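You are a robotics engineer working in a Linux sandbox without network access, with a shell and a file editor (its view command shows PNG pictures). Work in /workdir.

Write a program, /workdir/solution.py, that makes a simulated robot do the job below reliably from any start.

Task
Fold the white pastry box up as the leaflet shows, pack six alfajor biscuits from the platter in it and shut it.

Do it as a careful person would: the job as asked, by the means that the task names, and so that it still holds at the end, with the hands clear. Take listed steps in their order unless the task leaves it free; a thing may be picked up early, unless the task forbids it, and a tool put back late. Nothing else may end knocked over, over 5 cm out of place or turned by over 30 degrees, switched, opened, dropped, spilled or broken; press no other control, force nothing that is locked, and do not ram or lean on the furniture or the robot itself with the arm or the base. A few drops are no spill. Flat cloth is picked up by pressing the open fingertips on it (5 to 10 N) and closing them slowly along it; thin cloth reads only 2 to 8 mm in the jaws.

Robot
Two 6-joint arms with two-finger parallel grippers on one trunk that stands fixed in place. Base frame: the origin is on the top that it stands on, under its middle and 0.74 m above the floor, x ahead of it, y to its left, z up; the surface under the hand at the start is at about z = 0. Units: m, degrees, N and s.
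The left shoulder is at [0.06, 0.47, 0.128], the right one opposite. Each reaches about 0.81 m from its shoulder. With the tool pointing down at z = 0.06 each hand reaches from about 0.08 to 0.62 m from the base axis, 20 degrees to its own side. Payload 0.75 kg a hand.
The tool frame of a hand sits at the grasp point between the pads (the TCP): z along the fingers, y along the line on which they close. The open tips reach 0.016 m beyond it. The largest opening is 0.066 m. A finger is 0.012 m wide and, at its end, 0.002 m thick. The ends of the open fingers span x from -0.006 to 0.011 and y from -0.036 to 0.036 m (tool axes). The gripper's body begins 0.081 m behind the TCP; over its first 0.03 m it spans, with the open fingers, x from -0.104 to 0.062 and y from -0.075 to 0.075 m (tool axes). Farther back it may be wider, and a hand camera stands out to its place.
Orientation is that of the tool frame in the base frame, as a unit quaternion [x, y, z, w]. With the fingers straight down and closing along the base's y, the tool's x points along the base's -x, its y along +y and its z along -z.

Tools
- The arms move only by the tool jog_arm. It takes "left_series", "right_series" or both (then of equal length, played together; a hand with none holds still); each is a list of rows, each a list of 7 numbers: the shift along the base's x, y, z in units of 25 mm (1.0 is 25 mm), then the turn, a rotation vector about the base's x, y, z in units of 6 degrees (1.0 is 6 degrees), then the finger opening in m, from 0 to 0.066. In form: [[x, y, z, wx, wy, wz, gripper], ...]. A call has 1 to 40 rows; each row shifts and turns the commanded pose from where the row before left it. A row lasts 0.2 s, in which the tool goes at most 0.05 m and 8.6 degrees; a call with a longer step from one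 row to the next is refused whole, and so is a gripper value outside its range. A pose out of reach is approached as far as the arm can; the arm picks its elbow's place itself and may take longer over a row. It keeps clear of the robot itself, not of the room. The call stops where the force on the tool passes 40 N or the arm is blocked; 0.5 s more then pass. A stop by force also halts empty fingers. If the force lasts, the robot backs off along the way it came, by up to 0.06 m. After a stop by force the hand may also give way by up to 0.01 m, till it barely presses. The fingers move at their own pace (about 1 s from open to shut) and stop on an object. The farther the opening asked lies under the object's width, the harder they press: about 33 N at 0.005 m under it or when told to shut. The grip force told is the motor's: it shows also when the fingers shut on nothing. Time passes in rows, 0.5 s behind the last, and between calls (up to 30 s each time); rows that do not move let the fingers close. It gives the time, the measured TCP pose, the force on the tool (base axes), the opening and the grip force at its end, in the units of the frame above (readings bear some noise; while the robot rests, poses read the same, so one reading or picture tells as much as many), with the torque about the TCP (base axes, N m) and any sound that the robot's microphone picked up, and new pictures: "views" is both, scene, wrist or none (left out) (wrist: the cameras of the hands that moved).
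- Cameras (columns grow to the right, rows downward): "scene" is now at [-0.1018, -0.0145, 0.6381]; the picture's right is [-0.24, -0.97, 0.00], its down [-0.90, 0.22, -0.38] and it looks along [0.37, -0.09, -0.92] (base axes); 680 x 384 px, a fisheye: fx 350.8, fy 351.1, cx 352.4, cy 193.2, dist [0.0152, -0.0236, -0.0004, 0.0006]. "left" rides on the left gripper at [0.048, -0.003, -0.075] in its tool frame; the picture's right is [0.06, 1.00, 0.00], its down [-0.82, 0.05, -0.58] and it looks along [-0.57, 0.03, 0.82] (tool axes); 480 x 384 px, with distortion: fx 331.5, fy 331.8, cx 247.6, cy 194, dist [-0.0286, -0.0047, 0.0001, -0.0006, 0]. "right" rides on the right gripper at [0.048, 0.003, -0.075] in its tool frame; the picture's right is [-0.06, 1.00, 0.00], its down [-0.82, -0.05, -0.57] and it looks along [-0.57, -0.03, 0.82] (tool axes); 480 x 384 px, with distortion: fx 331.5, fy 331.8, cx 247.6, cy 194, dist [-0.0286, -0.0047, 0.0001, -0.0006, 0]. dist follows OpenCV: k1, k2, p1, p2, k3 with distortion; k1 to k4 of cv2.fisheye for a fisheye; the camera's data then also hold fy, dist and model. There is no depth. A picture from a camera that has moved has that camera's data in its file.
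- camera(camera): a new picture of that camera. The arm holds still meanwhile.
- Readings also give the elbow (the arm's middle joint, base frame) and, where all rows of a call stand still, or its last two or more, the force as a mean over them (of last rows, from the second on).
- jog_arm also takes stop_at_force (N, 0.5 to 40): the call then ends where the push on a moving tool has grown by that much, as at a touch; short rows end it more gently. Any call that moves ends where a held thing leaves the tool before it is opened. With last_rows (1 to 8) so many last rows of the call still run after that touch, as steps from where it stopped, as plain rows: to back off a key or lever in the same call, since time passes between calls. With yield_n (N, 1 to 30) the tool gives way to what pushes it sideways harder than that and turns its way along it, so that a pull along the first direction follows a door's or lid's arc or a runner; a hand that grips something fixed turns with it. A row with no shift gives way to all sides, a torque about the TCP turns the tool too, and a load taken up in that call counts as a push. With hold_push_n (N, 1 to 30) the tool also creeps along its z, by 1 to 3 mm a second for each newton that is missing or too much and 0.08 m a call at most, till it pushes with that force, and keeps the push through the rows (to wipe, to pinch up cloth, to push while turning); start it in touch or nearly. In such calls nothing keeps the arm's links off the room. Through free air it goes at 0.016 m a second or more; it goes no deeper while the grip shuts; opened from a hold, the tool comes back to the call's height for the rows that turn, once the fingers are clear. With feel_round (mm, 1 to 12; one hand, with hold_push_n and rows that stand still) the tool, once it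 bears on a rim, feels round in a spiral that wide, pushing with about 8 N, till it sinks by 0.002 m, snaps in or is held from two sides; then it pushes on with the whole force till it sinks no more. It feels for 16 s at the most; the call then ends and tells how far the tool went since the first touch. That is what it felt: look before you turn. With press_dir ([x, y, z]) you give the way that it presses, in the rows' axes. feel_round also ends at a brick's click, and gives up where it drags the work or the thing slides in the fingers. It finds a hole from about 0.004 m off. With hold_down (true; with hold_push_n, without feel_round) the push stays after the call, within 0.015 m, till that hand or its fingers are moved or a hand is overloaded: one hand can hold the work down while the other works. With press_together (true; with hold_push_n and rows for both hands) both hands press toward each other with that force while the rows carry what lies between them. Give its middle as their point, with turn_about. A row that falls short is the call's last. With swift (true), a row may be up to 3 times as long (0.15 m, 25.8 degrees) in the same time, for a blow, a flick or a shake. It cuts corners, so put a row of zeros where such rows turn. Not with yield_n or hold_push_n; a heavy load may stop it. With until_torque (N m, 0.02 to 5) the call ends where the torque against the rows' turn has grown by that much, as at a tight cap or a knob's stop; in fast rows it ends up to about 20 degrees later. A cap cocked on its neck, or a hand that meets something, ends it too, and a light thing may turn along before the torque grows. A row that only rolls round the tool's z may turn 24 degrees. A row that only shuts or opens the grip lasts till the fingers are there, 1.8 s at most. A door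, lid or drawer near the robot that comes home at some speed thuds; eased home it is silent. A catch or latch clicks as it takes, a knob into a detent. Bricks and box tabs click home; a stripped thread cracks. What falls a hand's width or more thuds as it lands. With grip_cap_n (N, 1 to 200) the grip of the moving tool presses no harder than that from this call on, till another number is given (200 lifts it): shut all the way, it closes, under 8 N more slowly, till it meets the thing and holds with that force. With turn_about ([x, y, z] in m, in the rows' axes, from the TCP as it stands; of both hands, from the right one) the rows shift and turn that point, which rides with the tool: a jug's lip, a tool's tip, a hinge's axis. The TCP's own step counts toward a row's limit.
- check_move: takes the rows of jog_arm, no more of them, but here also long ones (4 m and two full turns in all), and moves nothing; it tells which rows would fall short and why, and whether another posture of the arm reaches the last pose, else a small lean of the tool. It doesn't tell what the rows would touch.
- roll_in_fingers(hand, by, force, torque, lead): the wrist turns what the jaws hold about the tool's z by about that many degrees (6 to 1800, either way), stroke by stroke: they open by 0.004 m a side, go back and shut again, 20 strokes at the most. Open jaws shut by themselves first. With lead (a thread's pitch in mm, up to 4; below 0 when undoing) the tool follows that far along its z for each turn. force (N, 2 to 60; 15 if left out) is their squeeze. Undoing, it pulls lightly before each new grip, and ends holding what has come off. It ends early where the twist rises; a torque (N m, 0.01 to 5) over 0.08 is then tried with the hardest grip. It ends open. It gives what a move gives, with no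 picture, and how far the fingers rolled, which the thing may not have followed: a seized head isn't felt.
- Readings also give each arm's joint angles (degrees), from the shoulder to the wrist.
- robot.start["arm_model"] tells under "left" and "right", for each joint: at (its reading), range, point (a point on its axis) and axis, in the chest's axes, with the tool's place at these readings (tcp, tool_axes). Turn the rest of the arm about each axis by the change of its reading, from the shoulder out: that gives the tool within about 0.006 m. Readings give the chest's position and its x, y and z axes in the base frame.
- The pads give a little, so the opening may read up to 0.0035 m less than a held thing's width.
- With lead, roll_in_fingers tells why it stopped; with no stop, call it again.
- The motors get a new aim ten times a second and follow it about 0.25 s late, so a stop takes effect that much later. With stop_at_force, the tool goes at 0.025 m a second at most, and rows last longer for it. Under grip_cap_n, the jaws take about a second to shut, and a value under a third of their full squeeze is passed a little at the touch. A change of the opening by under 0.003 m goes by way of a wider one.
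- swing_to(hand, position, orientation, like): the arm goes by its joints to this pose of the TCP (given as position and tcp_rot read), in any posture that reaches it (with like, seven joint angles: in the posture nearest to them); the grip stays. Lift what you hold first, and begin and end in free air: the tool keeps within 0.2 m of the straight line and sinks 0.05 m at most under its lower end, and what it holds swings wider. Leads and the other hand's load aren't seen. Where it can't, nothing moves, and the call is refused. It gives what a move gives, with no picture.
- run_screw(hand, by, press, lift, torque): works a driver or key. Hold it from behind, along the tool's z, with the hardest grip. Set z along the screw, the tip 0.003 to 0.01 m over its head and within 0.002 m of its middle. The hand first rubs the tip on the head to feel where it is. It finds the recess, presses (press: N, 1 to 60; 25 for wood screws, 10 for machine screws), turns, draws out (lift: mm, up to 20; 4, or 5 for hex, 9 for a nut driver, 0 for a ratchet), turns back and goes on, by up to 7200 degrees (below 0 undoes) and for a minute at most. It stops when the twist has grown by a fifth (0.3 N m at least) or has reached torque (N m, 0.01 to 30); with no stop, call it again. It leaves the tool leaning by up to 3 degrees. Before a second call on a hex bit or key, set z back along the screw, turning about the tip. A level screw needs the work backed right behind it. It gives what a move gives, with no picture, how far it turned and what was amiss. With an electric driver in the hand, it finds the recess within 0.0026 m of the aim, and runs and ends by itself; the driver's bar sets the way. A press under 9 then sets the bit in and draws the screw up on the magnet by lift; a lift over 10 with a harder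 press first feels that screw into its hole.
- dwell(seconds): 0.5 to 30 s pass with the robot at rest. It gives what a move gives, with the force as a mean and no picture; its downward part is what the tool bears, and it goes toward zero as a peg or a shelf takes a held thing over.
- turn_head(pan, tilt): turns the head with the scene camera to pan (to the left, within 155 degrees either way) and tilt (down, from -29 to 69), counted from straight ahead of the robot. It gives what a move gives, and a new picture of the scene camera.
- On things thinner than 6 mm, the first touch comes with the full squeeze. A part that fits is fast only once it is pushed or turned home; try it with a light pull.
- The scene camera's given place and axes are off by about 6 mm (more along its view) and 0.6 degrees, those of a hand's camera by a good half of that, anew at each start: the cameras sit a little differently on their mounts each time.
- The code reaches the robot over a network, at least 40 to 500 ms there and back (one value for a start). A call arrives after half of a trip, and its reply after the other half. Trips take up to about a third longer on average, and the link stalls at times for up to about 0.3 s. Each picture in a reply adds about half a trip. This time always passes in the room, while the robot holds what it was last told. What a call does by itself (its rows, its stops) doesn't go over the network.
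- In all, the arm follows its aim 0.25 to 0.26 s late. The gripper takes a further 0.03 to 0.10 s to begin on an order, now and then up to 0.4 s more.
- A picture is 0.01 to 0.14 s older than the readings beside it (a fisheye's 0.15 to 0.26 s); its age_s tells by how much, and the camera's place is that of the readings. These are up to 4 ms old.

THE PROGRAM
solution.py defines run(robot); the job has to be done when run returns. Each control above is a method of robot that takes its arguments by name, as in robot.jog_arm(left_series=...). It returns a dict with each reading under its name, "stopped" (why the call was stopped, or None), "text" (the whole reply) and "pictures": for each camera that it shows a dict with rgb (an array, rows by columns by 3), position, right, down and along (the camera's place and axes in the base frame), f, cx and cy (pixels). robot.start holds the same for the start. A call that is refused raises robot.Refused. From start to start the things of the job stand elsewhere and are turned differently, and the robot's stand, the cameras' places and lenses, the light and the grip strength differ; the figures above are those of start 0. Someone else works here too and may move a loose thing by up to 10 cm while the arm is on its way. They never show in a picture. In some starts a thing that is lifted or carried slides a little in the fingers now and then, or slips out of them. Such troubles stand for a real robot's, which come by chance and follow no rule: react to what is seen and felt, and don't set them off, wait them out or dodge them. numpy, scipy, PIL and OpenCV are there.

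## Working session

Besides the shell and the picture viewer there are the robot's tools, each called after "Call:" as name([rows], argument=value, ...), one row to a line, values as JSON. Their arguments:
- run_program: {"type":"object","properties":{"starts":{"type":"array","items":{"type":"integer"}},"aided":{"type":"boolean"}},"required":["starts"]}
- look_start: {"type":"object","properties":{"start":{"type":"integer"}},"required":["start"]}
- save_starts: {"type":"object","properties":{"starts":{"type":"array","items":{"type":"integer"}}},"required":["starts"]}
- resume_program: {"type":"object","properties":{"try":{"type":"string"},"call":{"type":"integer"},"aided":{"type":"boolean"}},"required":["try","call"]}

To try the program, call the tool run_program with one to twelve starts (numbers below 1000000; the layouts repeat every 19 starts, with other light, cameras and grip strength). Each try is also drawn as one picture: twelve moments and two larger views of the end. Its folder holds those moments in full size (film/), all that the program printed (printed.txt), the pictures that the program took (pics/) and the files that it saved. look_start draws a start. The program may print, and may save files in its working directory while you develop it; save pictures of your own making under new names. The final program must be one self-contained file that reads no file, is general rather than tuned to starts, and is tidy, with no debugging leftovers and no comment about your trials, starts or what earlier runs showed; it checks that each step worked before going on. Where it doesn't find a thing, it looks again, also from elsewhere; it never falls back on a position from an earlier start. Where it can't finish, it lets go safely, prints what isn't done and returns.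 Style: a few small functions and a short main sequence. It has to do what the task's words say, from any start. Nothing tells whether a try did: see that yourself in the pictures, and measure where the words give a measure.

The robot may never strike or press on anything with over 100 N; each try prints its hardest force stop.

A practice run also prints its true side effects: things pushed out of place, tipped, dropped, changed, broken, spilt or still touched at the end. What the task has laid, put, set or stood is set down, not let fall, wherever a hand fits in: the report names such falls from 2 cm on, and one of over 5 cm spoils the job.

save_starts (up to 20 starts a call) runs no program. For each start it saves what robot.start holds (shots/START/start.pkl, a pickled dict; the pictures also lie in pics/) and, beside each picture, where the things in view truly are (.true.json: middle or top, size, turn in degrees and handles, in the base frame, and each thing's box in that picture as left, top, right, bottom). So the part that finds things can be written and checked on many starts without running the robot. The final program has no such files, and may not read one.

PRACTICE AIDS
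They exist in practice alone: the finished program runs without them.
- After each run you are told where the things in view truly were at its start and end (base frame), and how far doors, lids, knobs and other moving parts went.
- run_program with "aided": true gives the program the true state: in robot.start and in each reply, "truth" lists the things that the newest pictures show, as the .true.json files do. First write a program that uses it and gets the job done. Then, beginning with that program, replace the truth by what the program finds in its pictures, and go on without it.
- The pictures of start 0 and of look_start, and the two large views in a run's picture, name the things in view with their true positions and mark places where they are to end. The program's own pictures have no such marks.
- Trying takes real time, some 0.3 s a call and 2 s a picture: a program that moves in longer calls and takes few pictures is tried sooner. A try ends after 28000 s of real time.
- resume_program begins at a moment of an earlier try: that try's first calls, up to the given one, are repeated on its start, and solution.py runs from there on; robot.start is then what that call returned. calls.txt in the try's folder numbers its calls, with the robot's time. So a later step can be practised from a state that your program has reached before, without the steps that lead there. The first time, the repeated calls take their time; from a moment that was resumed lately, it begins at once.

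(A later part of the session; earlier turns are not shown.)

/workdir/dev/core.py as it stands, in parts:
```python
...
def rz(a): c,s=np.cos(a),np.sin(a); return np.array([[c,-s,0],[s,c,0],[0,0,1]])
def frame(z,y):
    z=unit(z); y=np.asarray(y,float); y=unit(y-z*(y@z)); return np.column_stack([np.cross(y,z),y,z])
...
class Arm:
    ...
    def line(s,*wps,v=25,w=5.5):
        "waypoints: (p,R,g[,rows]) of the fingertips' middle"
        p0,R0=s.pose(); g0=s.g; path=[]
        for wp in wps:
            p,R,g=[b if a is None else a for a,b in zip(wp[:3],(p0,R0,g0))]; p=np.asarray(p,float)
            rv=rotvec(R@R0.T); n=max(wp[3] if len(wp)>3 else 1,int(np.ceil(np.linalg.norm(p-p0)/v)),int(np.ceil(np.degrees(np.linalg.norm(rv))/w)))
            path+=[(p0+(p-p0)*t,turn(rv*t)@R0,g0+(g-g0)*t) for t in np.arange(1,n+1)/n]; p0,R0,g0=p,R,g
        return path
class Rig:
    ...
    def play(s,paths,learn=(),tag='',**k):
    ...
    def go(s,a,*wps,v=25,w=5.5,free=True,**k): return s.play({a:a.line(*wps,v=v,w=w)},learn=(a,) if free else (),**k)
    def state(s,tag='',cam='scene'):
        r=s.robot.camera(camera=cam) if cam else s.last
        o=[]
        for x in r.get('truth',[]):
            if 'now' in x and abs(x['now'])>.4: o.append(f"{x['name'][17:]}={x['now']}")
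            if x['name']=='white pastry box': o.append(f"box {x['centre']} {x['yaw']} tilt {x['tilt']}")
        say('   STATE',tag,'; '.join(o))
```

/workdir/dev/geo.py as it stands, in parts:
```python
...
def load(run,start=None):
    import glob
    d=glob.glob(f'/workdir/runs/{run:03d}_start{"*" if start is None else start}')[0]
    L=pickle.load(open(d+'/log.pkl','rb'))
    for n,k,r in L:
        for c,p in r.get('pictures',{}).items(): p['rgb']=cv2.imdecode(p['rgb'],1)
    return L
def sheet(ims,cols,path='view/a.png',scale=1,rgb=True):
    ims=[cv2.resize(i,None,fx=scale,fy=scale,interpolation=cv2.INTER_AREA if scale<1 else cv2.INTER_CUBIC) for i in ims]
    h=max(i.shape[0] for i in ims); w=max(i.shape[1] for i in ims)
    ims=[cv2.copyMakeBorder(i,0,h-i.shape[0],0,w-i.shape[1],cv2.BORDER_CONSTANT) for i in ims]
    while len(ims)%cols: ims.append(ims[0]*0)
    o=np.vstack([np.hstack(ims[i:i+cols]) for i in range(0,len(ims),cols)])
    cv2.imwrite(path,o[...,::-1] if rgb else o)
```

```bash
cd /workdir; ls; ls dev; cat dev/core.py; cat dev/logwrap.py
```

```text
dev
pics
runs
shots
solution.py
start0
view
C6.pkl
X6.pkl
core.py
dyn.py
dyn2.py
dyn3.py
e1.py
fing.py
fit0.py
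fit1.py
geo.py
kin.py
lib0.py
logwrap.py
sheet.py
show.sh
import numpy as np, cv2, time
from scipy.spatial.transform import Rotation as Rot
_TXT=[]
def say(*a): _TXT.append(' '.join(str(x) for x in a))
np.set_printoptions(suppress=True,linewidth=250,precision=1)
def unit(v):
    v=np.asarray(v,float); return v/np.linalg.norm(v)
def rx(a): c,s=np.cos(a),np.sin(a); return np.array([[1,0,0],[0,c,-s],[0,s,c]])
def ry(a): c,s=np.cos(a),np.sin(a); return np.array([[c,0,s],[0,1,0],[-s,0,c]])
def rz(a): c,s=np.cos(a),np.sin(a); return np.array([[c,-s,0],[s,c,0],[0,0,1]])
def frame(z,y):
    z=unit(z); y=np.asarray(y,float); y=unit(y-z*(y@z)); return np.column_stack([np.cross(y,z),y,z])
def rotvec(R): return Rot.from_matrix(R).as_rotvec()
def turn(v): return Rot.from_rotvec(v).as_matrix()
TOOL=np.array([[0,0,1.],[0,1,0],[-1,0,0]])
def chain(side,q):
    "mm"
    s=np.array([60,470.*side,128]); R0=rz(q[0]); R1=R0@ry(q[1]); R2=R1@ry(q[2]); R3=R2@rx(q[3]); R4=R3@ry(q[4]); R5=R4@rx(q[5])
    e=s+R1@[59.55,0,300]; w=e+R2[:,0]*300
    return w+R5[:,0]*200,R5@TOOL,np.array([s,s,e,w,w,w]),np.array([R0[:,2],R0[:,1],R0[:,1],R2[:,0],R3[:,1],R4[:,0]])
def fk(side,q): return chain(side,q)[:2]
def jac(side,q):
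    p,R,P,A=chain(side,q); return np.vstack([np.cross(A,p-P).T,A.T])
def ik(side,p,R,near):
    w=p-200*R[:,2]-[60,470*side,128]; q0=np.arctan2(w[1],w[0]); r=np.hypot(w[0],w[1]); d=np.hypot(r,w[2]); U=np.hypot(59.55,300)
    if d>U+300-4: raise ValueError(f'out of reach {p} {d}')
    q1=np.arctan2(r,w[2])-np.arccos((U*U+d*d-300**2)/(2*U*d))-np.arctan2(59.55,300)
    q2=np.pi/2-np.arccos((U*U+300**2-d*d)/(2*U*300))+np.arctan2(59.55,300)
    M=(rz(q0)@ry(q1+q2)).T@R@TOOL.T
    q=np.array([q0,q1,q2,np.arctan2(M[1,0],-M[2,0]),np.arccos(np.clip(M[0,0],-1,1)),np.arctan2(M[0,1],M[0,2])])
    return q
def sag(side,q):
    p,R,P,A=chain(side,q); t=np.zeros(6)
    for c,m,last in ((P[1]+(P[2]-P[1])*.65,.8,1),(P[2]+(P[3]-P[2])*.53,.65,2),(p+R@[-12,0,-125],.9,5)):
        t[:last+1]+=(A*np.cross(c-P,[0,0,-9.81e-3*m])).sum(1)[:last+1]
    return np.radians(t*[0,.148,.1,0,0,0]),np.radians([.15,.544,.327,.124,.207,.11]+abs(t)*[0,.076,.022,0,0,0])
TIP=np.array([4,0,16.])
class Arm:
    def __init__(s,robot,name):
        s.name=name; s.side=1 if name=='left' else -1; s.off=np.zeros(6); s.g=66.
        s.read(robot.start); s.anchor(); s.cmd=s.qm-sag(s.side,s.qm)[0]; s.cmd_pose=fk(s.side,s.cmd)
    def read(s,r):
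        n=s.name; s.qm=ik(s.side,np.array(r[n+'_position'])*1000,Rot.from_quat(r[n+'_tcp_rot']).as_matrix(),None)
        s.force=np.array(r[n+'_wrist_force']); s.width=r[n+'_grip_width']*1000
    def anchor(s):
        s.q=s.qm+s.off; s.cmd=s.qm.copy(); s.cmd_pose=fk(s.side,s.cmd); s.h=np.zeros(6); s.bias=np.zeros(6)
    def pose(s,true=False):
        p,R=fk(s.side,s.qm+s.off if true else s.q); return p+R@TIP,R
    def rows(s,path):
        out=[]
        for p,R,g in path:
            q=ik(s.side,p-R@TIP,R,s.q); dr,fr=sag(s.side,q); s.h=np.clip(s.h-8*(q-s.q),-fr,fr); s.q=q; s.g=g
            s.cmd=q-s.off-s.h-dr; a,A=fk(s.side,s.cmd); a=a-s.bias[:3]; A=turn(-s.bias[3:])@A
            out.append([*((a-s.cmd_pose[0])/25).tolist(),*(np.degrees(rotvec(A@s.cmd_pose[1].T))/6).tolist(),g/1000]); s.cmd_pose=a,A
        return out
    def line(s,*wps,v=25,w=5.5):
        "waypoints: (p,R,g[,rows]) of the fingertips' middle"
        p0,R0=s.pose(); g0=s.g; path=[]
        for wp in wps:
            p,R,g=[b if a is None else a for a,b in zip(wp[:3],(p0,R0,g0))]; p=np.asarray(p,float)
            rv=rotvec(R@R0.T); n=max(wp[3] if len(wp)>3 else 1,int(np.ceil(np.linalg.norm(p-p0)/v)),int(np.ceil(np.degrees(np.linalg.norm(rv))/w)))
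            path+=[(p0+(p-p0)*t,turn(rv*t)@R0,g0+(g-g0)*t) for t in np.arange(1,n+1)/n]; p0,R0,g0=p,R,g
        return path
class Rig:
    def __init__(s,robot):
        s.robot=robot; s.L=Arm(robot,'left'); s.R=Arm(robot,'right'); s.last=robot.start
    def play(s,paths,learn=(),tag='',**k):
        n=max(len(p) for p in paths.values()); paths={a:p+[p[-1]]*(n-len(p)) for a,p in paths.items()}
        for i in range(0,n,40):
            r=s.robot.jog_arm(**{a.name+'_series':a.rows(p[i:i+40]) for a,p in paths.items()},**(k if i+40>=n else {x:y for x,y in k.items() if x!='views'}))
            s.last=r
            for a in (s.L,s.R): a.read(r)
            if r['stopped']:
                for a in paths: a.anchor()
                break
        for a in paths:
            p,R=a.pose(); t,T=a.pose(True)
            say(f"{len(_W.log)-1} t{r['time']} {tag} {a.name[0]}",p.round(),'err',t-p,np.degrees(rotvec(T@R.T)),'F',a.force,'g',round(a.width,1),r['stopped'] or '',r.get('sound',''),r.get('sounds',''))
            if a in learn and not r['stopped']: a.bias+=.7*jac(a.side,a.q)@(a.qm+a.off-a.q)
        return r
    def go(s,a,*wps,v=25,w=5.5,free=True,**k): return s.play({a:a.line(*wps,v=v,w=w)},learn=(a,) if free else (),**k)
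    def state(s,tag='',cam='scene'):
        r=s.robot.camera(camera=cam) if cam else s.last
        o=[]
        for x in r.get('truth',[]):
            if 'now' in x and abs(x['now'])>.4: o.append(f"{x['name'][17:]}={x['now']}")
            if x['name']=='white pastry box': o.append(f"box {x['centre']} {x['yaw']} tilt {x['tilt']}")
        say('   STATE',tag,'; '.join(o))

class _Log:
    def __init__(s,robot):
        s._r=robot; s.start=robot.start; s.Refused=robot.Refused; s.log=[('start',{},robot.start)]
    def __getattr__(s,name):
        f=getattr(s._r,name)
        def g(**k):
            r=f(**k); s.log.append((name,k,r)); return r
        return g
_run=run
def run(robot):
    import pickle, traceback
    w=_Log(robot)
    globals()['_W']=w
    try: _run(w)
    except Exception: traceback.print_exc(file=__import__('sys').stdout)
    finally:
        def slim(r):
            r=dict(r)
            if 'pictures' in r: r['pictures']={c:{**p,'rgb':cv2.imencode('.png',np.ascontiguousarray(p['rgb']))[1]} for c,p in r['pictures'].items()}
            return r
        pickle.dump([(n,k,slim(r)) for n,k,r in w.log],open('log.pkl','wb'))
        if '_TXT' in globals(): open('log.txt','w').write('\n'.join(_TXT)+'\n')
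```

```bash
cd /workdir; cat dev/e1.py; cat dev/geo.py; cat dev/show.sh; ls runs; ls runs/010_start12 runs/010_start12/*
```

```text
def run(robot):
    G=Rig(robot); L,R=G.L,G.R
    R.off=np.radians([-0.67,-0.25,0.56,0.89,0.02,2.36]); L.off=np.radians([0.24,-0.19,-0.36,-1.17,0.41,-1.66])
    for a in (L,R): a.q=a.qm+a.off
    B=rz(np.radians(174)); c=np.array([250,-77,0.]); W=lambda *p:c+B@np.array(p,float)
    robot.turn_head(pan=-10,tilt=62)
    sn=lambda a:np.sin(np.radians(a)); cs=lambda a:np.cos(np.radians(a))
    H=B@frame([0,sn(40),-cs(40)],[-1,0,0])
    if H[2,0]>0: H=H@np.diag([-1,-1,1])
    T=B@frame([sn(25),0,-cs(25)],[1,0,0])
    if T[1,0]<0: T=T@np.diag([-1,-1,1])
    inw=T[:,1]*np.sign(T[:,1]@B[:,0])
    F=lambda x,z,g=66:W(x,0,z)+inw*g/2
    G.play({L:L.line((W(30,-60,120),H,20)),R:R.line((F(-152,80),T,66))},learn=(L,R),views='wrist')
    G.play({L:L.line((W(30,-20,20),H,0)),R:R.line((F(-152,15),T,66))},learn=(L,R))
    G.play({L:L.line((W(30,-20,10),H,0,2)),R:R.line((F(-152,7),T,66,2))},learn=(L,R))
    G.play({L:L.line((W(30,-20,6),H,0,2)),R:R.line((F(-152,3),T,66,2))},learn=(R,))
    G.go(L,(W(30,-20,1),H,0,2),free=False)
    for tilt in (25,8,42):
        T=B@frame([sn(tilt),0,-cs(tilt)],[1,0,0])
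        if T[1,0]<0: T=T@np.diag([-1,-1,1])
        inw=T[:,1]*np.sign(T[:,1]@B[:,0]); z=2*sn(tilt)-1.5
        G.go(R,(F(-150,20),T,66),(F(-146,6),T,66,3),tag=f'tilt {tilt}')
        G.go(R,(F(-146,z),T,66,3),free=False,tag='down')
        G.go(R,(F(-136,z),T,66,3),free=False,tag='push'); G.state(cam=None)
        G.go(R,(F(-131,z),T,66,3),free=False,tag='push'); G.state(cam=None)
        for dz in (2,5,10):
            G.go(R,(F(-131,z+dz),T,66,3),free=False,tag='lift'); G.state(cam=None)
        G.go(R,(F(-150,20),T,66,3)); G.state(cam=None)
import numpy as np, cv2, pickle, json
def project(cam,P):
    P=np.asarray(P,float); d=P-np.asarray(cam['position'])
    x,y,z=d@np.asarray(cam['right']),d@np.asarray(cam['down']),d@np.asarray(cam['along'])
    k=cam['dist']
    if cam['model']=='fisheye':
        r=np.hypot(x,y)+1e-12; t=np.arctan2(r,z); s=t*(1+k[0]*t**2+k[1]*t**4+k[2]*t**6+k[3]*t**8)/r
        a,b=x*s,y*s
    else:
        x=x/z;y=y/z; r2=x*x+y*y; s=1+k[0]*r2+k[1]*r2**2+k[4]*r2**3
        a=x*s+2*k[2]*x*y+k[3]*(r2+2*x*x); b=y*s+k[2]*(r2+2*y*y)+2*k[3]*x*y
    return np.stack([cam['f']*a+cam['cx'],cam['fy']*b+cam['cy']],-1)
def truth(s):
    T={}
    for c in ('scene','left','right'):
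        for x in json.load(open(f'shots/{s}/pics/000_{c}.true.json'))['things']: T[x['name']]=x
    return T
def load(run,start=None):
    import glob
    d=glob.glob(f'/workdir/runs/{run:03d}_start{"*" if start is None else start}')[0]
    L=pickle.load(open(d+'/log.pkl','rb'))
    for n,k,r in L:
        for c,p in r.get('pictures',{}).items(): p['rgb']=cv2.imdecode(p['rgb'],1)
    return L
def sheet(ims,cols,path='view/a.png',scale=1,rgb=True):
    ims=[cv2.resize(i,None,fx=scale,fy=scale,interpolation=cv2.INTER_AREA if scale<1 else cv2.INTER_CUBIC) for i in ims]
    h=max(i.shape[0] for i in ims); w=max(i.shape[1] for i in ims)
    ims=[cv2.copyMakeBorder(i,0,h-i.shape[0],0,w-i.shape[1],cv2.BORDER_CONSTANT) for i in ims]
    while len(ims)%cols: ims.append(ims[0]*0)
    o=np.vstack([np.hstack(ims[i:i+cols]) for i in range(0,len(ims),cols)])
    cv2.imwrite(path,o[...,::-1] if rgb else o)
d=$(ls -dt /workdir/runs/* | head -1); echo $d; cut -c1-${1:-230} $d/log.txt
002_start1
003_start18
004_start18
005_start12
006_start12
007_start1
007_start12
008_start12
009_start12
010_start12
runs/010_start12/calls.txt
runs/010_start12/film.png
runs/010_start12/log.pkl
runs/010_start12/log.txt
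runs/010_start12/printed.txt
runs/010_start12/solution.py

runs/010_start12:
calls.txt
film
film.png
log.pkl
log.txt
pics
printed.txt
solution.py

runs/010_start12/film:
00_0s.png
01_2s.png
02_9s.png
03_9s.png
04_14s.png
05_20s.png
06_27s.png
07_33s.png
08_40s.png
09_40s.png
10_46s.png
11_51s.png

runs/010_start12/pics:
000_left.json
000_left.png
000_right.json
000_right.png
000_scene.json
000_scene.png
001_scene.json
001_scene.png
002_left.json
002_left.png
002_right.json
002_right.png
```

View /workdir/start0/pics/000_scene.png

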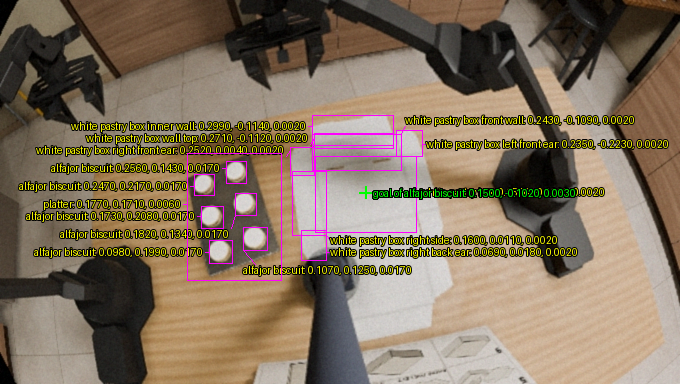

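View /workdir/runs/010_start12/film.png

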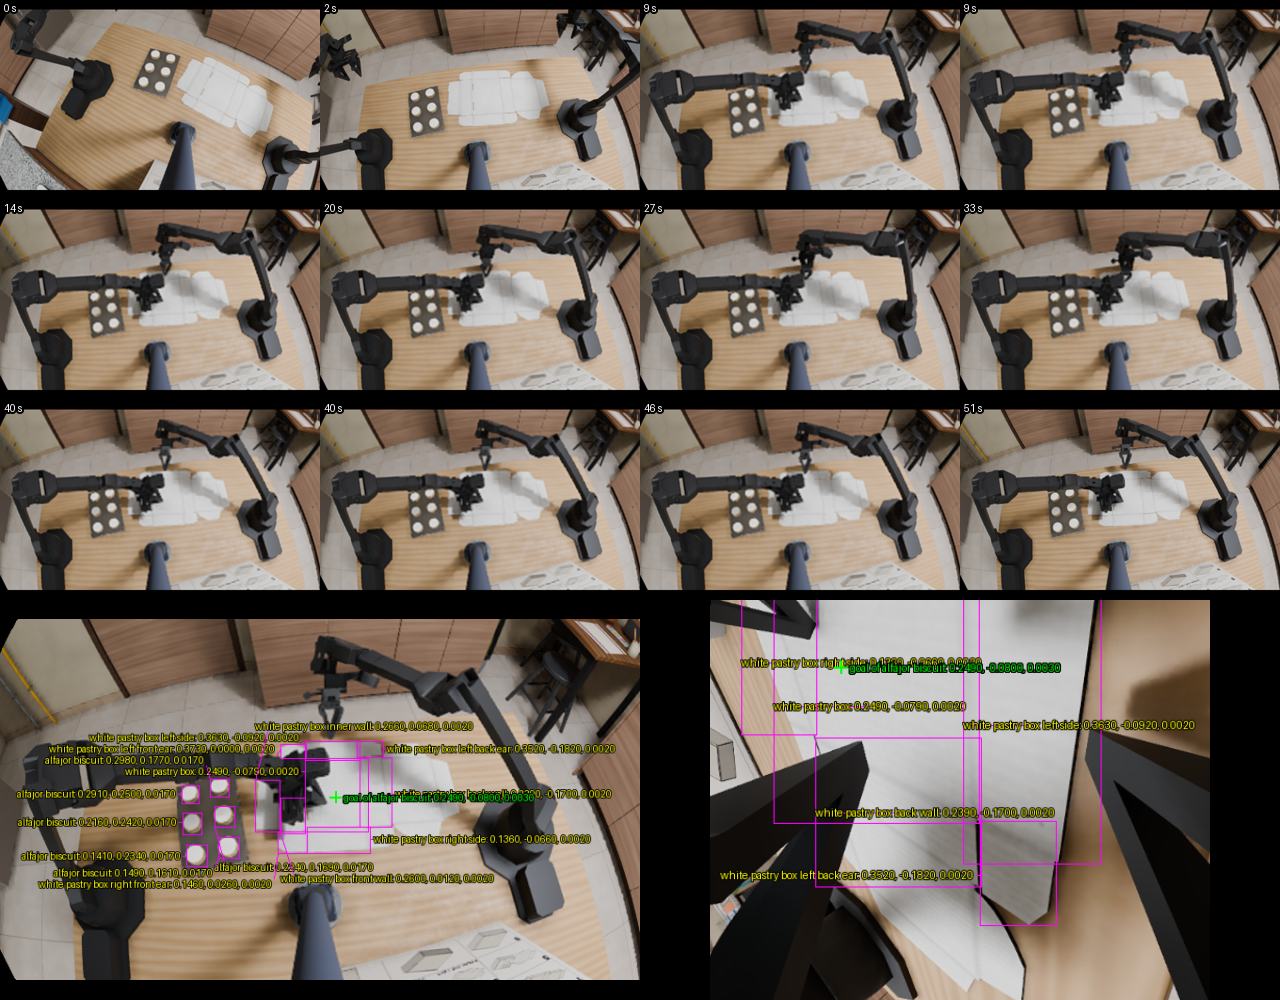

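```bash
cd /workdir; bash dev/show.sh; ls view pics; cat runs/010_start12/printed.txt; python3 - <<'E'
import json
d=json.load(open('shots/12/pics/000_scene.true.json'))
print(d.keys())
for t in d['things']: print(t)
E
```

```text
/workdir/runs/010_start12
2 t6.5  l [226. -14. 120.] err [-0.1  2.2 -4.2] [0.7 0.3 0.3] F [-4.6  9.  -0.4] g 20.5   
2 t6.5  r [371. -90.  94.] err [-0.1  0.2 -3.3] [ 0.2 -0.1 -0.2] F [-11.8 -12.   -3.4] g 66.0   
3 t8.8  l [222. -54.  20.] err [-0.6  0.2 -1.2] [-0.1  0.  -0.4] F [-4.  10.4  2.3] g 0.0   
3 t8.8  r [371. -90.  29.] err [-0.8 -0.4 -1.1] [-0.2  0.4  0.1] F [1.7 2.4 3.1] g 66.0   
4 t10.1  l [222. -54.  10.] err [ 0.1 -0.9  1.3] [ 0.  -0.4  0.3] F [ 2.4 -2.4  3.6] g 0.0   
4 t10.1  r [371. -90.  21.] err [-0.4 -0.2  0. ] [-0.1  0.1  0. ] F [2.2 1.7 2.6] g 66.0   
5 t11.3  l [222. -54.   6.] err [-1.4 -1.8  1.5] [-0.3 -0.4 -0.4] F [ 1.  -1.7  5.1] g 0.0   
5 t11.3  r [371. -90.  17.] err [ 0.4 -0.4 -0.7] [-0.1 -0.2  0.3] F [2.6 1.1 3.3] g 66.0   
6 t12.6  l [222. -54.   1.] err [-1.2 -3.   6.3] [-0.9 -0.3 -0.5] F [1.3 0.2 8.1] g 0.0   
7 t14.3 tilt 25 r [365. -89.  20.] err [-0.1  0.2 -0.1] [0.2 0.2 0.1] F [4.4 2.6 2.8] g 66.0   
8 t15.8 down r [365. -89.  13.] err [-0.5  0.7  1.5] [ 0.3 -0.  -0.2] F [3.3 0.2 5.8] g 66.0   
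9 t17.3 push r [356. -88.  13.] err [ 3.8 -1.3  1.5] [ 0.1 -0.3 -0.4] F [14.1 10.9 -2.3] g 66.0   
   STATE  box [0.251, -0.078, 0.002] 174.0 tilt 0
10 t18.8 push r [351. -88.  13.] err [ 7.8 -3.2  1.1] [ 0.1 -0.7 -0.8] F [17.3 10.  -1.8] g 66.0   
   STATE  box [0.25, -0.078, 0.002] 174.0 tilt 0
11 t20.2 lift r [351. -88.  15.] err [ 7.4 -3.5  1.2] [-0.  -0.8 -0.9] F [ 5.6 -0.9 -5.2] g 66.0   
   STATE  box [0.25, -0.078, 0.002] 174.0 tilt 0; left side=1.0
12 t21.7 lift r [351. -88.  18.] err [1.  0.7 1.7] [ 0.2 -0.4 -0.1] F [ 5.   3.7 -4. ] g 66.0   
   STATE  box [0.25, -0.078, 0.002] 174.0 tilt 0
13 t23.2 lift r [351. -88.  23.] err [0.5 0.2 0.2] [ 0.1 -0.2 -0.1] F [ 0.8  0.3 -5.7] g 66.0   
   STATE  box [0.25, -0.078, 0.002] 174.0 tilt 0
14 t24.7  r [369. -90.  34.] err [0.4 0.3 0.5] [-0.1 -0.3 -0.1] F [-11.6  -9.9  -0.4] g 66.0   
   STATE  box [0.25, -0.078, 0.002] 174.0 tilt 0
15 t27.0 tilt 8 r [363. -89.  11.] err [-1.1 -2.  -3.4] [-0.2  0.4 -0.3] F [3.8 3.1 2.3] g 66.0   
16 t28.5 down r [363. -89.   3.] err [-1.  -0.3  1.8] [0.  0.2 0.1] F [-2.  -3.7  4.2] g 66.0   
17 t30.0 push r [353. -88.   3.] err [3.  0.  2.5] [ 0.1 -0.3  0. ] F [10.7 10.6 -2.1] g 66.0   
   STATE  box [0.25, -0.078, 0.002] 174.0 tilt 0; left side=0.5
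18 t31.5 push r [348. -87.   3.] err [ 7.7 -2.3  3.6] [ 0.2 -0.7 -0.4] F [14.1 10.1 -2.2] g 66.0   
   STATE  box [0.25, -0.078, 0.002] 174.0 tilt 0; left side=0.6
19 t33.1 lift r [348. -87.   5.] err [1.8 1.6 2.8] [ 0.1 -0.4  0.1] F [ 1.9  1.8 -5.3] g 66.0   
   STATE  box [0.249, -0.079, 0.002] 174.0 tilt 0
20 t34.6 lift r [348. -87.   8.] err [0.9 1.3 2.1] [ 0.1 -0.2  0.1] F [-0.4 -0.3 -5.9] g 66.0   
   STATE  box [0.25, -0.079, 0.002] 174.0 tilt 0
21 t36.0 lift r [348. -87.  13.] err [1.2 1.6 2.3] [ 0.1 -0.2  0.3] F [-0.3 -0.5 -5.5] g 66.0   
   STATE  box [0.25, -0.079, 0.002] 174.0 tilt 0
22 t37.5  r [367. -89.  25.] err [0.4 1.2 2.2] [ 0.1 -0.3  0.2] F [-9.1 -9.6 -0.8] g 66.0   
   STATE  box [0.25, -0.079, 0.002] 174.0 tilt 0
23 t40.4 tilt 42 r [371. -90.  28.] err [1.6 0.5 4.6] [ 0.3 -0.5 -0.2] F [13.6 10.1 -0.4] g 66.0   
24 t41.9 down r [371. -90.  22.] err [-0.3 -0.   1.1] [-0.  -0.  -0.1] F [-8.9 -8.8  7.4] g 65.1   
25 t43.4 push r [361. -89.  22.] err [ 3.5 -2.   1.6] [ 0.2 -0.2 -0.3] F [16.9 10.6  1.8] g 66.0   
   STATE  box [0.25, -0.079, 0.002] 174.0 tilt 0
26 t44.9 push r [356. -88.  22.] err [ 7.  -3.4  1.3] [ 0.2 -0.7 -0.8] F [21.3 10.8  0. ] g 66.0   
   STATE  box [0.249, -0.079, 0.002] 174.0 tilt 0
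27 t46.4 lift r [356. -88.  24.] err [1.2 0.7 4. ] [ 0.2 -0.2  0.2] F [-5.6 -5.5 -3.4] g 66.0   
   STATE  box [0.249, -0.079, 0.002] 173.0 tilt 0
28 t48.0 lift r [356. -88.  27.] err [0.5 1.2 2.3] [ 0.1 -0.1  0.1] F [ 8.2  6.  -2.9] g 66.0   
   STATE  box [0.249, -0.079, 0.002] 173.0 tilt 0
29 t49.5 lift r [356. -88.  32.] err [ 0.3  1.4 -2.2] [ 0.2 -0.   0.2] F [ 8.1  6.8 -4.4] g 66.0   
   STATE  box [0.249, -0.079, 0.002] 173.0 tilt 0
30 t51.0  r [375. -90.  42.] err [-0.7 -1.1 -2.8] [ 0.1  0.2 -0. ] F [-15.8 -11.7   0.6] g 66.0   
   STATE  box [0.249, -0.079, 0.002] 173.0 tilt 0
pics:

view:
a.png
s18.png
sheet0.png
sheet12.png
sheet18.png
sheet6.png
dict_keys(['time_s', 'things'])
{'name': 'white pastry box', 'centre': [0.25, -0.077, 0.002], 'size': [0.178, 0.133, 0.003], 'yaw': 174.0, 'tilt': 0, 'foot_top_z': [0.0, 0.003], 'box': [418, 124, 506, 223]}
{'name': 'alfajor biscuit', 'centre': [0.224, 0.169, 0.017], 'size': [0.041, 0.041, 0.018], 'yaw': 106.0, 'tilt': 0, 'foot_top_z': [0.008, 0.026], 'box': [342, 124, 362, 143]}
{'name': 'white pastry box inside', 'top': [0.25, -0.078, 0.003], 'size': [0.151, 0.096], 'yaw': 174.0}
{'name': 'alfajor biscuit', 'centre': [0.141, 0.234, 0.017], 'size': [0.041, 0.041, 0.018], 'yaw': -104.0, 'tilt': 0, 'foot_top_z': [0.008, 0.026], 'box': [295, 144, 315, 165]}
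{'name': 'alfajor biscuit', 'centre': [0.149, 0.161, 0.017], 'size': [0.041, 0.041, 0.018], 'yaw': -154.0, 'tilt': 0, 'foot_top_z': [0.008, 0.026], 'box': [330, 154, 351, 176]}
{'name': 'alfajor biscuit', 'centre': [0.298, 0.177, 0.017], 'size': [0.041, 0.041, 0.018], 'yaw': 6.0, 'tilt': 0, 'foot_top_z': [0.008, 0.026], 'box': [354, 95, 372, 115]}
{'name': 'alfajor biscuit', 'centre': [0.291, 0.25, 0.017], 'size': [0.041, 0.041, 0.018], 'yaw': 56.0, 'tilt': 0, 'foot_top_z': [0.008, 0.026], 'box': [320, 87, 340, 106]}
{'name': 'alfajor biscuit', 'centre': [0.216, 0.242, 0.017], 'size': [0.041, 0.041, 0.018], 'yaw': 156.0, 'tilt': 0, 'foot_top_z': [0.008, 0.026], 'box': [308, 115, 328, 134]}
{'name': 'white pastry box left lid wing', 'centre': [0.334, -0.268, 0.002], 'handles': [[0.348, -0.281, 0.002]], 'moves': 'turns', 'axis': [-0.1, -0.99, 0.0], 'pivot': [0.316, -0.263, 0.002], 'now': 0.0, 'shut_open': [90.0, 0.0], 'box': [527, 162, 566, 190]}
{'name': 'white pastry box lid flap', 'centre': [0.223, -0.336, 0.002], 'handles': [[0.222, -0.349, 0.002]], 'moves': 'turns', 'axis': [-0.99, 0.1, 0.0], 'pivot': [0.226, -0.315, 0.002], 'now': 0.0, 'shut_open': [90.0, 0.0], 'box': [550, 195, 582, 262]}
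{'name': 'white pastry box lid', 'centre': [0.232, -0.254, 0.002], 'moves': 'turns', 'axis': [-0.99, 0.1, 0.0], 'pivot': [0.238, -0.193, 0.002], 'now': -0.0, 'shut_open': [90.0, 0.0], 'box': [500, 165, 569, 263]}
{'name': 'platter', 'centre': [0.22, 0.206, 0.006], 'size': [0.15, 0.225, 0.011], 'yaw': 96.0, 'tilt': 0, 'foot_top_z': [0.0, 0.011], 'box': [283, 83, 385, 190]}
{'name': 'white pastry box left back ear', 'centre': [0.354, -0.179, 0.002], 'handles': [[0.342, -0.2, 0.002]], 'moves': 'turns', 'axis': [-0.99, 0.1, 0.0], 'pivot': [0.358, -0.151, 0.002], 'now': 0.0, 'shut_open': [90.0, 0.0], 'box': [505, 136, 531, 165]}
{'name': 'white pastry box back wall', 'centre': [0.241, -0.168, 0.002], 'moves': 'turns', 'axis': [-0.99, 0.1, 0.0], 'pivot': [0.243, -0.143, 0.002], 'now': -0.0, 'shut_open': [90.0, 0.0], 'box': [478, 153, 525, 235]}
{'name': 'white pastry box right lid wing', 'centre': [0.129, -0.246, 0.002], 'handles': [[0.113, -0.257, 0.002]], 'moves': 'turns', 'axis': [0.1, 0.99, 0.0], 'pivot': [0.148, -0.245, 0.002], 'now': 0.0, 'shut_open': [90.0, 0.0], 'box': [500, 232, 547, 276]}
{'name': 'white pastry box left side', 'centre': [0.364, -0.089, 0.002], 'moves': 'turns', 'axis': [-0.1, -0.99, 0.0], 'pivot': [0.339, -0.086, 0.002], 'now': -0.0, 'shut_open': [90.0, 0.0], 'box': [454, 109, 512, 152]}
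```

```bash
cd /workdir; cat > dev/e2.py <<'E'
def run(robot):
    G=Rig(robot); L,R=G.L,G.R
    R.off=np.radians([-0.67,-0.25,0.56,0.89,0.02,2.36]); L.off=np.radians([0.24,-0.19,-0.36,-1.17,0.41,-1.66])
    for a in (L,R): a.q=a.qm+a.off
    B=rz(np.radians(174)); c=np.array([250,-77,0.]); W=lambda *p:c+B@np.array(p,float)
    robot.turn_head(pan=-10,tilt=62)
    sn=lambda a:np.sin(np.radians(a)); cs=lambda a:np.cos(np.radians(a))
    H=B@frame([0,sn(40),-cs(40)],[-1,0,0])
    if H[2,0]>0: H=H@np.diag([-1,-1,1])
    T=B@frame([sn(25),0,-cs(25)],[1,0,0])
    if T[1,0]<0: T=T@np.diag([-1,-1,1])
    inw=T[:,1]*np.sign(T[:,1]@B[:,0])
    F=lambda x,z,g=66:W(x,0,z)+inw*g/2
    G.play({L:L.line((W(30,-60,120),H,20)),R:R.line((F(-152,80),T,66))},learn=(L,R))
    G.play({L:L.line((W(30,-20,20),H,0)),R:R.line((F(-152,15),T,66))},learn=(L,R))
    G.play({L:L.line((W(30,-20,10),H,0,2)),R:R.line((F(-152,7),T,66,2))},learn=(L,R))
    G.play({L:L.line((W(30,-20,6),H,0,2)),R:R.line((F(-152,3),T,66,2))},learn=(R,))
    G.go(L,(W(30,-20,1),H,0,2),free=False)
    def ang(n):
        for x in G.last['truth']:
            if x['name']=='white pastry box '+n: return x['now']
    done=False
    for tilt,pre,n in ((25,4,1),(25,8,1),(45,4,1),(45,8,1),(60,5,1),(60,9,1),(35,6,3)):
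        T=B@frame([sn(tilt),0,-cs(tilt)],[1,0,0])
        if T[1,0]<0: T=T@np.diag([-1,-1,1])
        inw=T[:,1]*np.sign(T[:,1]@B[:,0]); z=2*sn(tilt)-1.5
        G.go(R,(F(-150,20),T,66),(F(-146,6),T,66,3),tag=f'tilt {tilt} {pre} {n}')
        G.go(R,(F(-146,z),T,66,3),(F(-139.4+pre,z),T,66,3),free=False,tag='push'); G.state(cam=None)
        G.go(R,(F(-139.4+pre+2,z+14),T,66,n),(F(-139.4+pre+12,z+22),T,66,n),(F(-139.4+pre+24,z+22),T,66,n),free=False,tag='lift',views='wrist'); G.state(cam=None)
        if abs(ang('left side') or 0)>10: done=True; break
    if not done: return
    # spring-back
    T=B@frame([sn(25),0,-cs(25)],[1,0,0])
    if T[1,0]<0: T=T@np.diag([-1,-1,1])
    inw=T[:,1]*np.sign(T[:,1]@B[:,0])
    G.go(R,(F(-115,22),T,66),free=False);G.state(cam=None)
    G.go(R,(F(-130,10),T,66),(F(-150,10),T,66),tag='rel');G.state()
E
cat dev/core.py dev/e2.py dev/logwrap.py > solution.py
```

```text
(no output)
```

Call:
run_program(starts=[12], aided=true)

```text
start 12: the program ran to its end; ended at 33 s after 18 calls; force stops 0; side effects: wj box is still touched; picture: runs/011_start12/film.png
truly, at the start (base frame, m): white pastry box middle [0.25, -0.077, 0.002], turned 174.0 degrees; alfajor biscuit middle [0.224, 0.169, 0.017], turned 106.0 degrees; white pastry box inside top [0.25, -0.078, 0.003], turned 174.0 degrees; alfajor biscuit middle [0.141, 0.234, 0.017], turned -104.0 degrees; alfajor biscuit middle [0.149, 0.161, 0.017], turned -154.0 degrees; alfajor biscuit middle [0.298, 0.177, 0.017], turned 6.0 degrees; alfajor biscuit middle [0.291, 0.25, 0.017], turned 56.0 degrees; alfajor biscuit middle [0.216, 0.242, 0.017], turned 156.0 degrees; white pastry box left lid wing middle [0.334, -0.268, 0.002], turned to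 0.0 degrees (shut 90.0, open 0.0); white pastry box lid flap middle [0.223, -0.336, 0.002], turned to 0.0 degrees (shut 90.0, open 0.0); white pastry box lid middle [0.232, -0.254, 0.002], turned to -0.0 degrees (shut 90.0, open 0.0); platter middle [0.22, 0.206, 0.006], turned 96.0 degrees; white pastry box left back ear middle [0.354, -0.179, 0.002], turned to 0.0 degrees (shut 90.0, open 0.0); white pastry box back wall middle [0.241, -0.168, 0.002], turned to -0.0 degrees (shut 90.0, open 0.0); white pastry box right lid wing middle [0.129, -0.246, 0.002], turned to 0.0 degrees (shut 90.0, open 0.0); white pastry box left side middle [0.364, -0.089, 0.002], turned to -0.0 degrees (shut 90.0, open 0.0)
truly, at the end (base frame, m): white pastry box middle [0.237, -0.08, 0.002], turned 172.0 degrees; alfajor biscuit middle [0.224, 0.169, 0.017], turned 106.0 degrees; white pastry box inside top [0.237, -0.082, 0.003], turned 172.0 degrees; alfajor biscuit middle [0.141, 0.234, 0.017], turned -104.0 degrees; alfajor biscuit middle [0.149, 0.161, 0.017], turned -154.0 degrees; alfajor biscuit middle [0.298, 0.177, 0.017], turned 6.0 degrees; alfajor biscuit middle [0.291, 0.25, 0.017], turned 56.0 degrees; alfajor biscuit middle [0.216, 0.242, 0.017], turned 156.0 degrees; white pastry box left side middle [0.35, -0.097, 0.002], turned to 0.0 degrees (shut 90.0, open 0.0); white pastry box front wall middle [0.25, 0.011, 0.002], turned to 0.1 degrees (shut 90.0, open 0.0); white pastry box left front ear middle [0.363, -0.006, 0.002], turned to 0.0 degrees (shut 90.0, open 0.0); white pastry box right side middle [0.124, -0.063, 0.002], turned to 0.2 degrees (shut 90.0, open 0.0); white pastry box wall top middle [0.254, 0.039, 0.002], turned to -0.0 degrees (shut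 90.0, open 0.0); white pastry box left back ear middle [0.336, -0.187, 0.002], turned to 0.0 degrees (shut 90.0, open 0.0); white pastry box right front ear middle [0.138, 0.028, 0.002], turned to 0.0 degrees (shut 90.0, open 0.0); white pastry box back wall middle [0.223, -0.171, 0.002], turned to 0.0 degrees (shut 90.0, open 0.0)
truly, parts that move: white pastry box left lid wing turns from 90 (shut) to 0 (open) degrees: 0 at the start, 0 to 0 on the way, 0 at the end; white pastry box lid flap turns from 90 (shut) to 0 (open) degrees: 0 at the start, 0 to 0 on the way, 0 at the end; white pastry box lid turns from 90 (shut) to 0 (open) degrees: -0 at the start, -0 to -0 on the way, -0 at the end; white pastry box left back ear turns from 90 (shut) to 0 (open) degrees: 0 at the start, 0 to 0 on the way, 0 at the end; white pastry box back wall turns from 90 (shut) to 0 (open) degrees: -0 at the start, -0 to -0 on the way, 0 at the end; white pastry box right lid wing turns from 90 (shut) to 0 (open) degrees: 0 at the start, 0 to 0 on the way, 0 at the end; white pastry box left side turns from 90 (shut) to 0 (open) degrees: -0 at the start, -0 to 13.7 on the way, 0 at the end; white pastry box front wall turns from 90 (shut) to 0 (open) degrees: -0 at the start, -0 to 0.1 on the way, 0.1 at the end
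```

```bash
cd /workdir; bash dev/show.sh | tail -n +10
```

```text
6 t12.3  l [222. -54.   1.] err [-0.5 -2.8  6.2] [-0.9 -0.2 -0.3] F [-0.7  0.4  9.4] g 0.0   
7 t14.0 tilt 25 4 1 r [365. -89.  20.] err [ 0.8 -0.6 -2.8] [-0.1  0.3 -0.5] F [4.7 4.  2.1] g 66.0   
8 t16.1 push r [355. -88.  13.] err [ 4.6 -1.4  1.8] [ 0.5 -0.3 -0.3] F [15.6 10.9 -1.6] g 66.0   
   STATE  box [0.251, -0.079, 0.002] 174.0 tilt 0
9 t17.6 lift r [331. -86.  35.] err [ 0.8 -0.7  0.9] [ 0.2 -0.3  0.1] F [10.9 10.  -1.7] g 66.0   
   STATE  box [0.251, -0.079, 0.002] 174.0 tilt 0
10 t19.6 tilt 25 8 1 r [365. -89.  20.] err [0.1 0.5 2. ] [ 0.  -0.3  0. ] F [3.  1.7 4.2] g 66.0   
11 t21.7 push r [351. -88.  13.] err [ 7.6 -3.   1.3] [ 0.3 -0.8 -0.4] F [16.5  9.4 -1. ] g 66.0   
   STATE  box [0.25, -0.079, 0.002] 174.0 tilt 0
12 t23.3 lift r [327. -85.  35.] err [ 1.  -1.  -0.4] [-0.1 -0.   0.1] F [11.1 10.4 -1.4] g 66.0   
   STATE  box [0.249, -0.079, 0.002] 174.0 tilt 0; left side=1.3
13 t25.8 tilt 45 4 1 r [372. -90.  29.] err [ 2.2  1.  10.8] [ 0.7 -1.  -0.1] F [9.9 8.5 1.2] g 66.0   
14 t27.9 push r [361. -89.  23.] err [ 5.1 -2.4  1.5] [ 0.4 -0.2 -0.4] F [17.2 10.4  1.8] g 66.0   
   STATE  box [0.249, -0.079, 0.002] 174.0 tilt 0; left side=1.3
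15 t29.4 lift r [338. -86.  45.] err [ 14.5 -11.4  -8.8] [-1.2 -0.5 -2. ] F [24.4  7.8 -2.9] g 66.0   
   STATE  box [0.239, -0.081, 0.002] 171.0 tilt 0; left side=13.7
16 t31.3  r [335. -86.  36.] err [-1.1 -1.6 -7.2] [-0.3  1.1  0.2] F [10.7 10.6 -2. ] g 66.0   
   STATE  box [0.237, -0.08, 0.002] 172.0 tilt 0
17 t32.7 rel r [369. -90.  24.] err [-1.5 -1.1 -8.4] [-0.2  0.7 -0.1] F [-11.   -9.8  -0.4] g 66.0   
   STATE  box [0.237, -0.08, 0.002] 172.0 tilt 0
```

```bash
cd /workdir; python3 - <<'E'
import sys; sys.path.insert(0,'dev')
from geo import *
L=load(11)
ims=[p['rgb'] for n,k,r in L[1:] for c,p in r.get('pictures',{}).items() if c=='right']
sheet(ims,3)
print(L[15][2]['text'])
E
```

```text
time: 29.4
left_position: [0.2155, -0.0487, 0.0175]
left_tcp_rot: [0.717, 0.608, -0.249, 0.235]
left_wrist_force: [-4.6, 0.4, 9.8]
left_wrist_torque: [-0.08, -0.05, 0.07]
left_grip_width: 0.0
left_grip_force: 21.0
left_joint angles: [66.5, 28.6, 0.0, 101.3, 54.4, 23.1, -78.8]
left_elbow: [0.1381, 0.2899, 0.3631]
right_position: [0.3611, -0.1004, 0.0463]
right_tcp_rot: [0.687, 0.625, -0.249, -0.275]
right_wrist_force: [24.4, 7.8, -2.9]
right_wrist_torque: [-0.14, -0.04, 0.06]
right_grip_width: 0.066
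right_grip_force: 0.3
right_joint angles: [39.1, 52.2, 0.0, 51.9, 30.4, 107.3, 135.3]
right_elbow: [0.272, -0.2969, 0.265]
right joints allow a turn about the tool's z of: [40.0, -310.0]
chest position: [-0.0, -0.0, 0.128]
chest axes: [[1.0, 0.0, 0.0001], [0.0, 1.0, 0.0], [-0.0001, 0.0, 1.0]]
head pan, tilt: [-10.0, 62.0]
```

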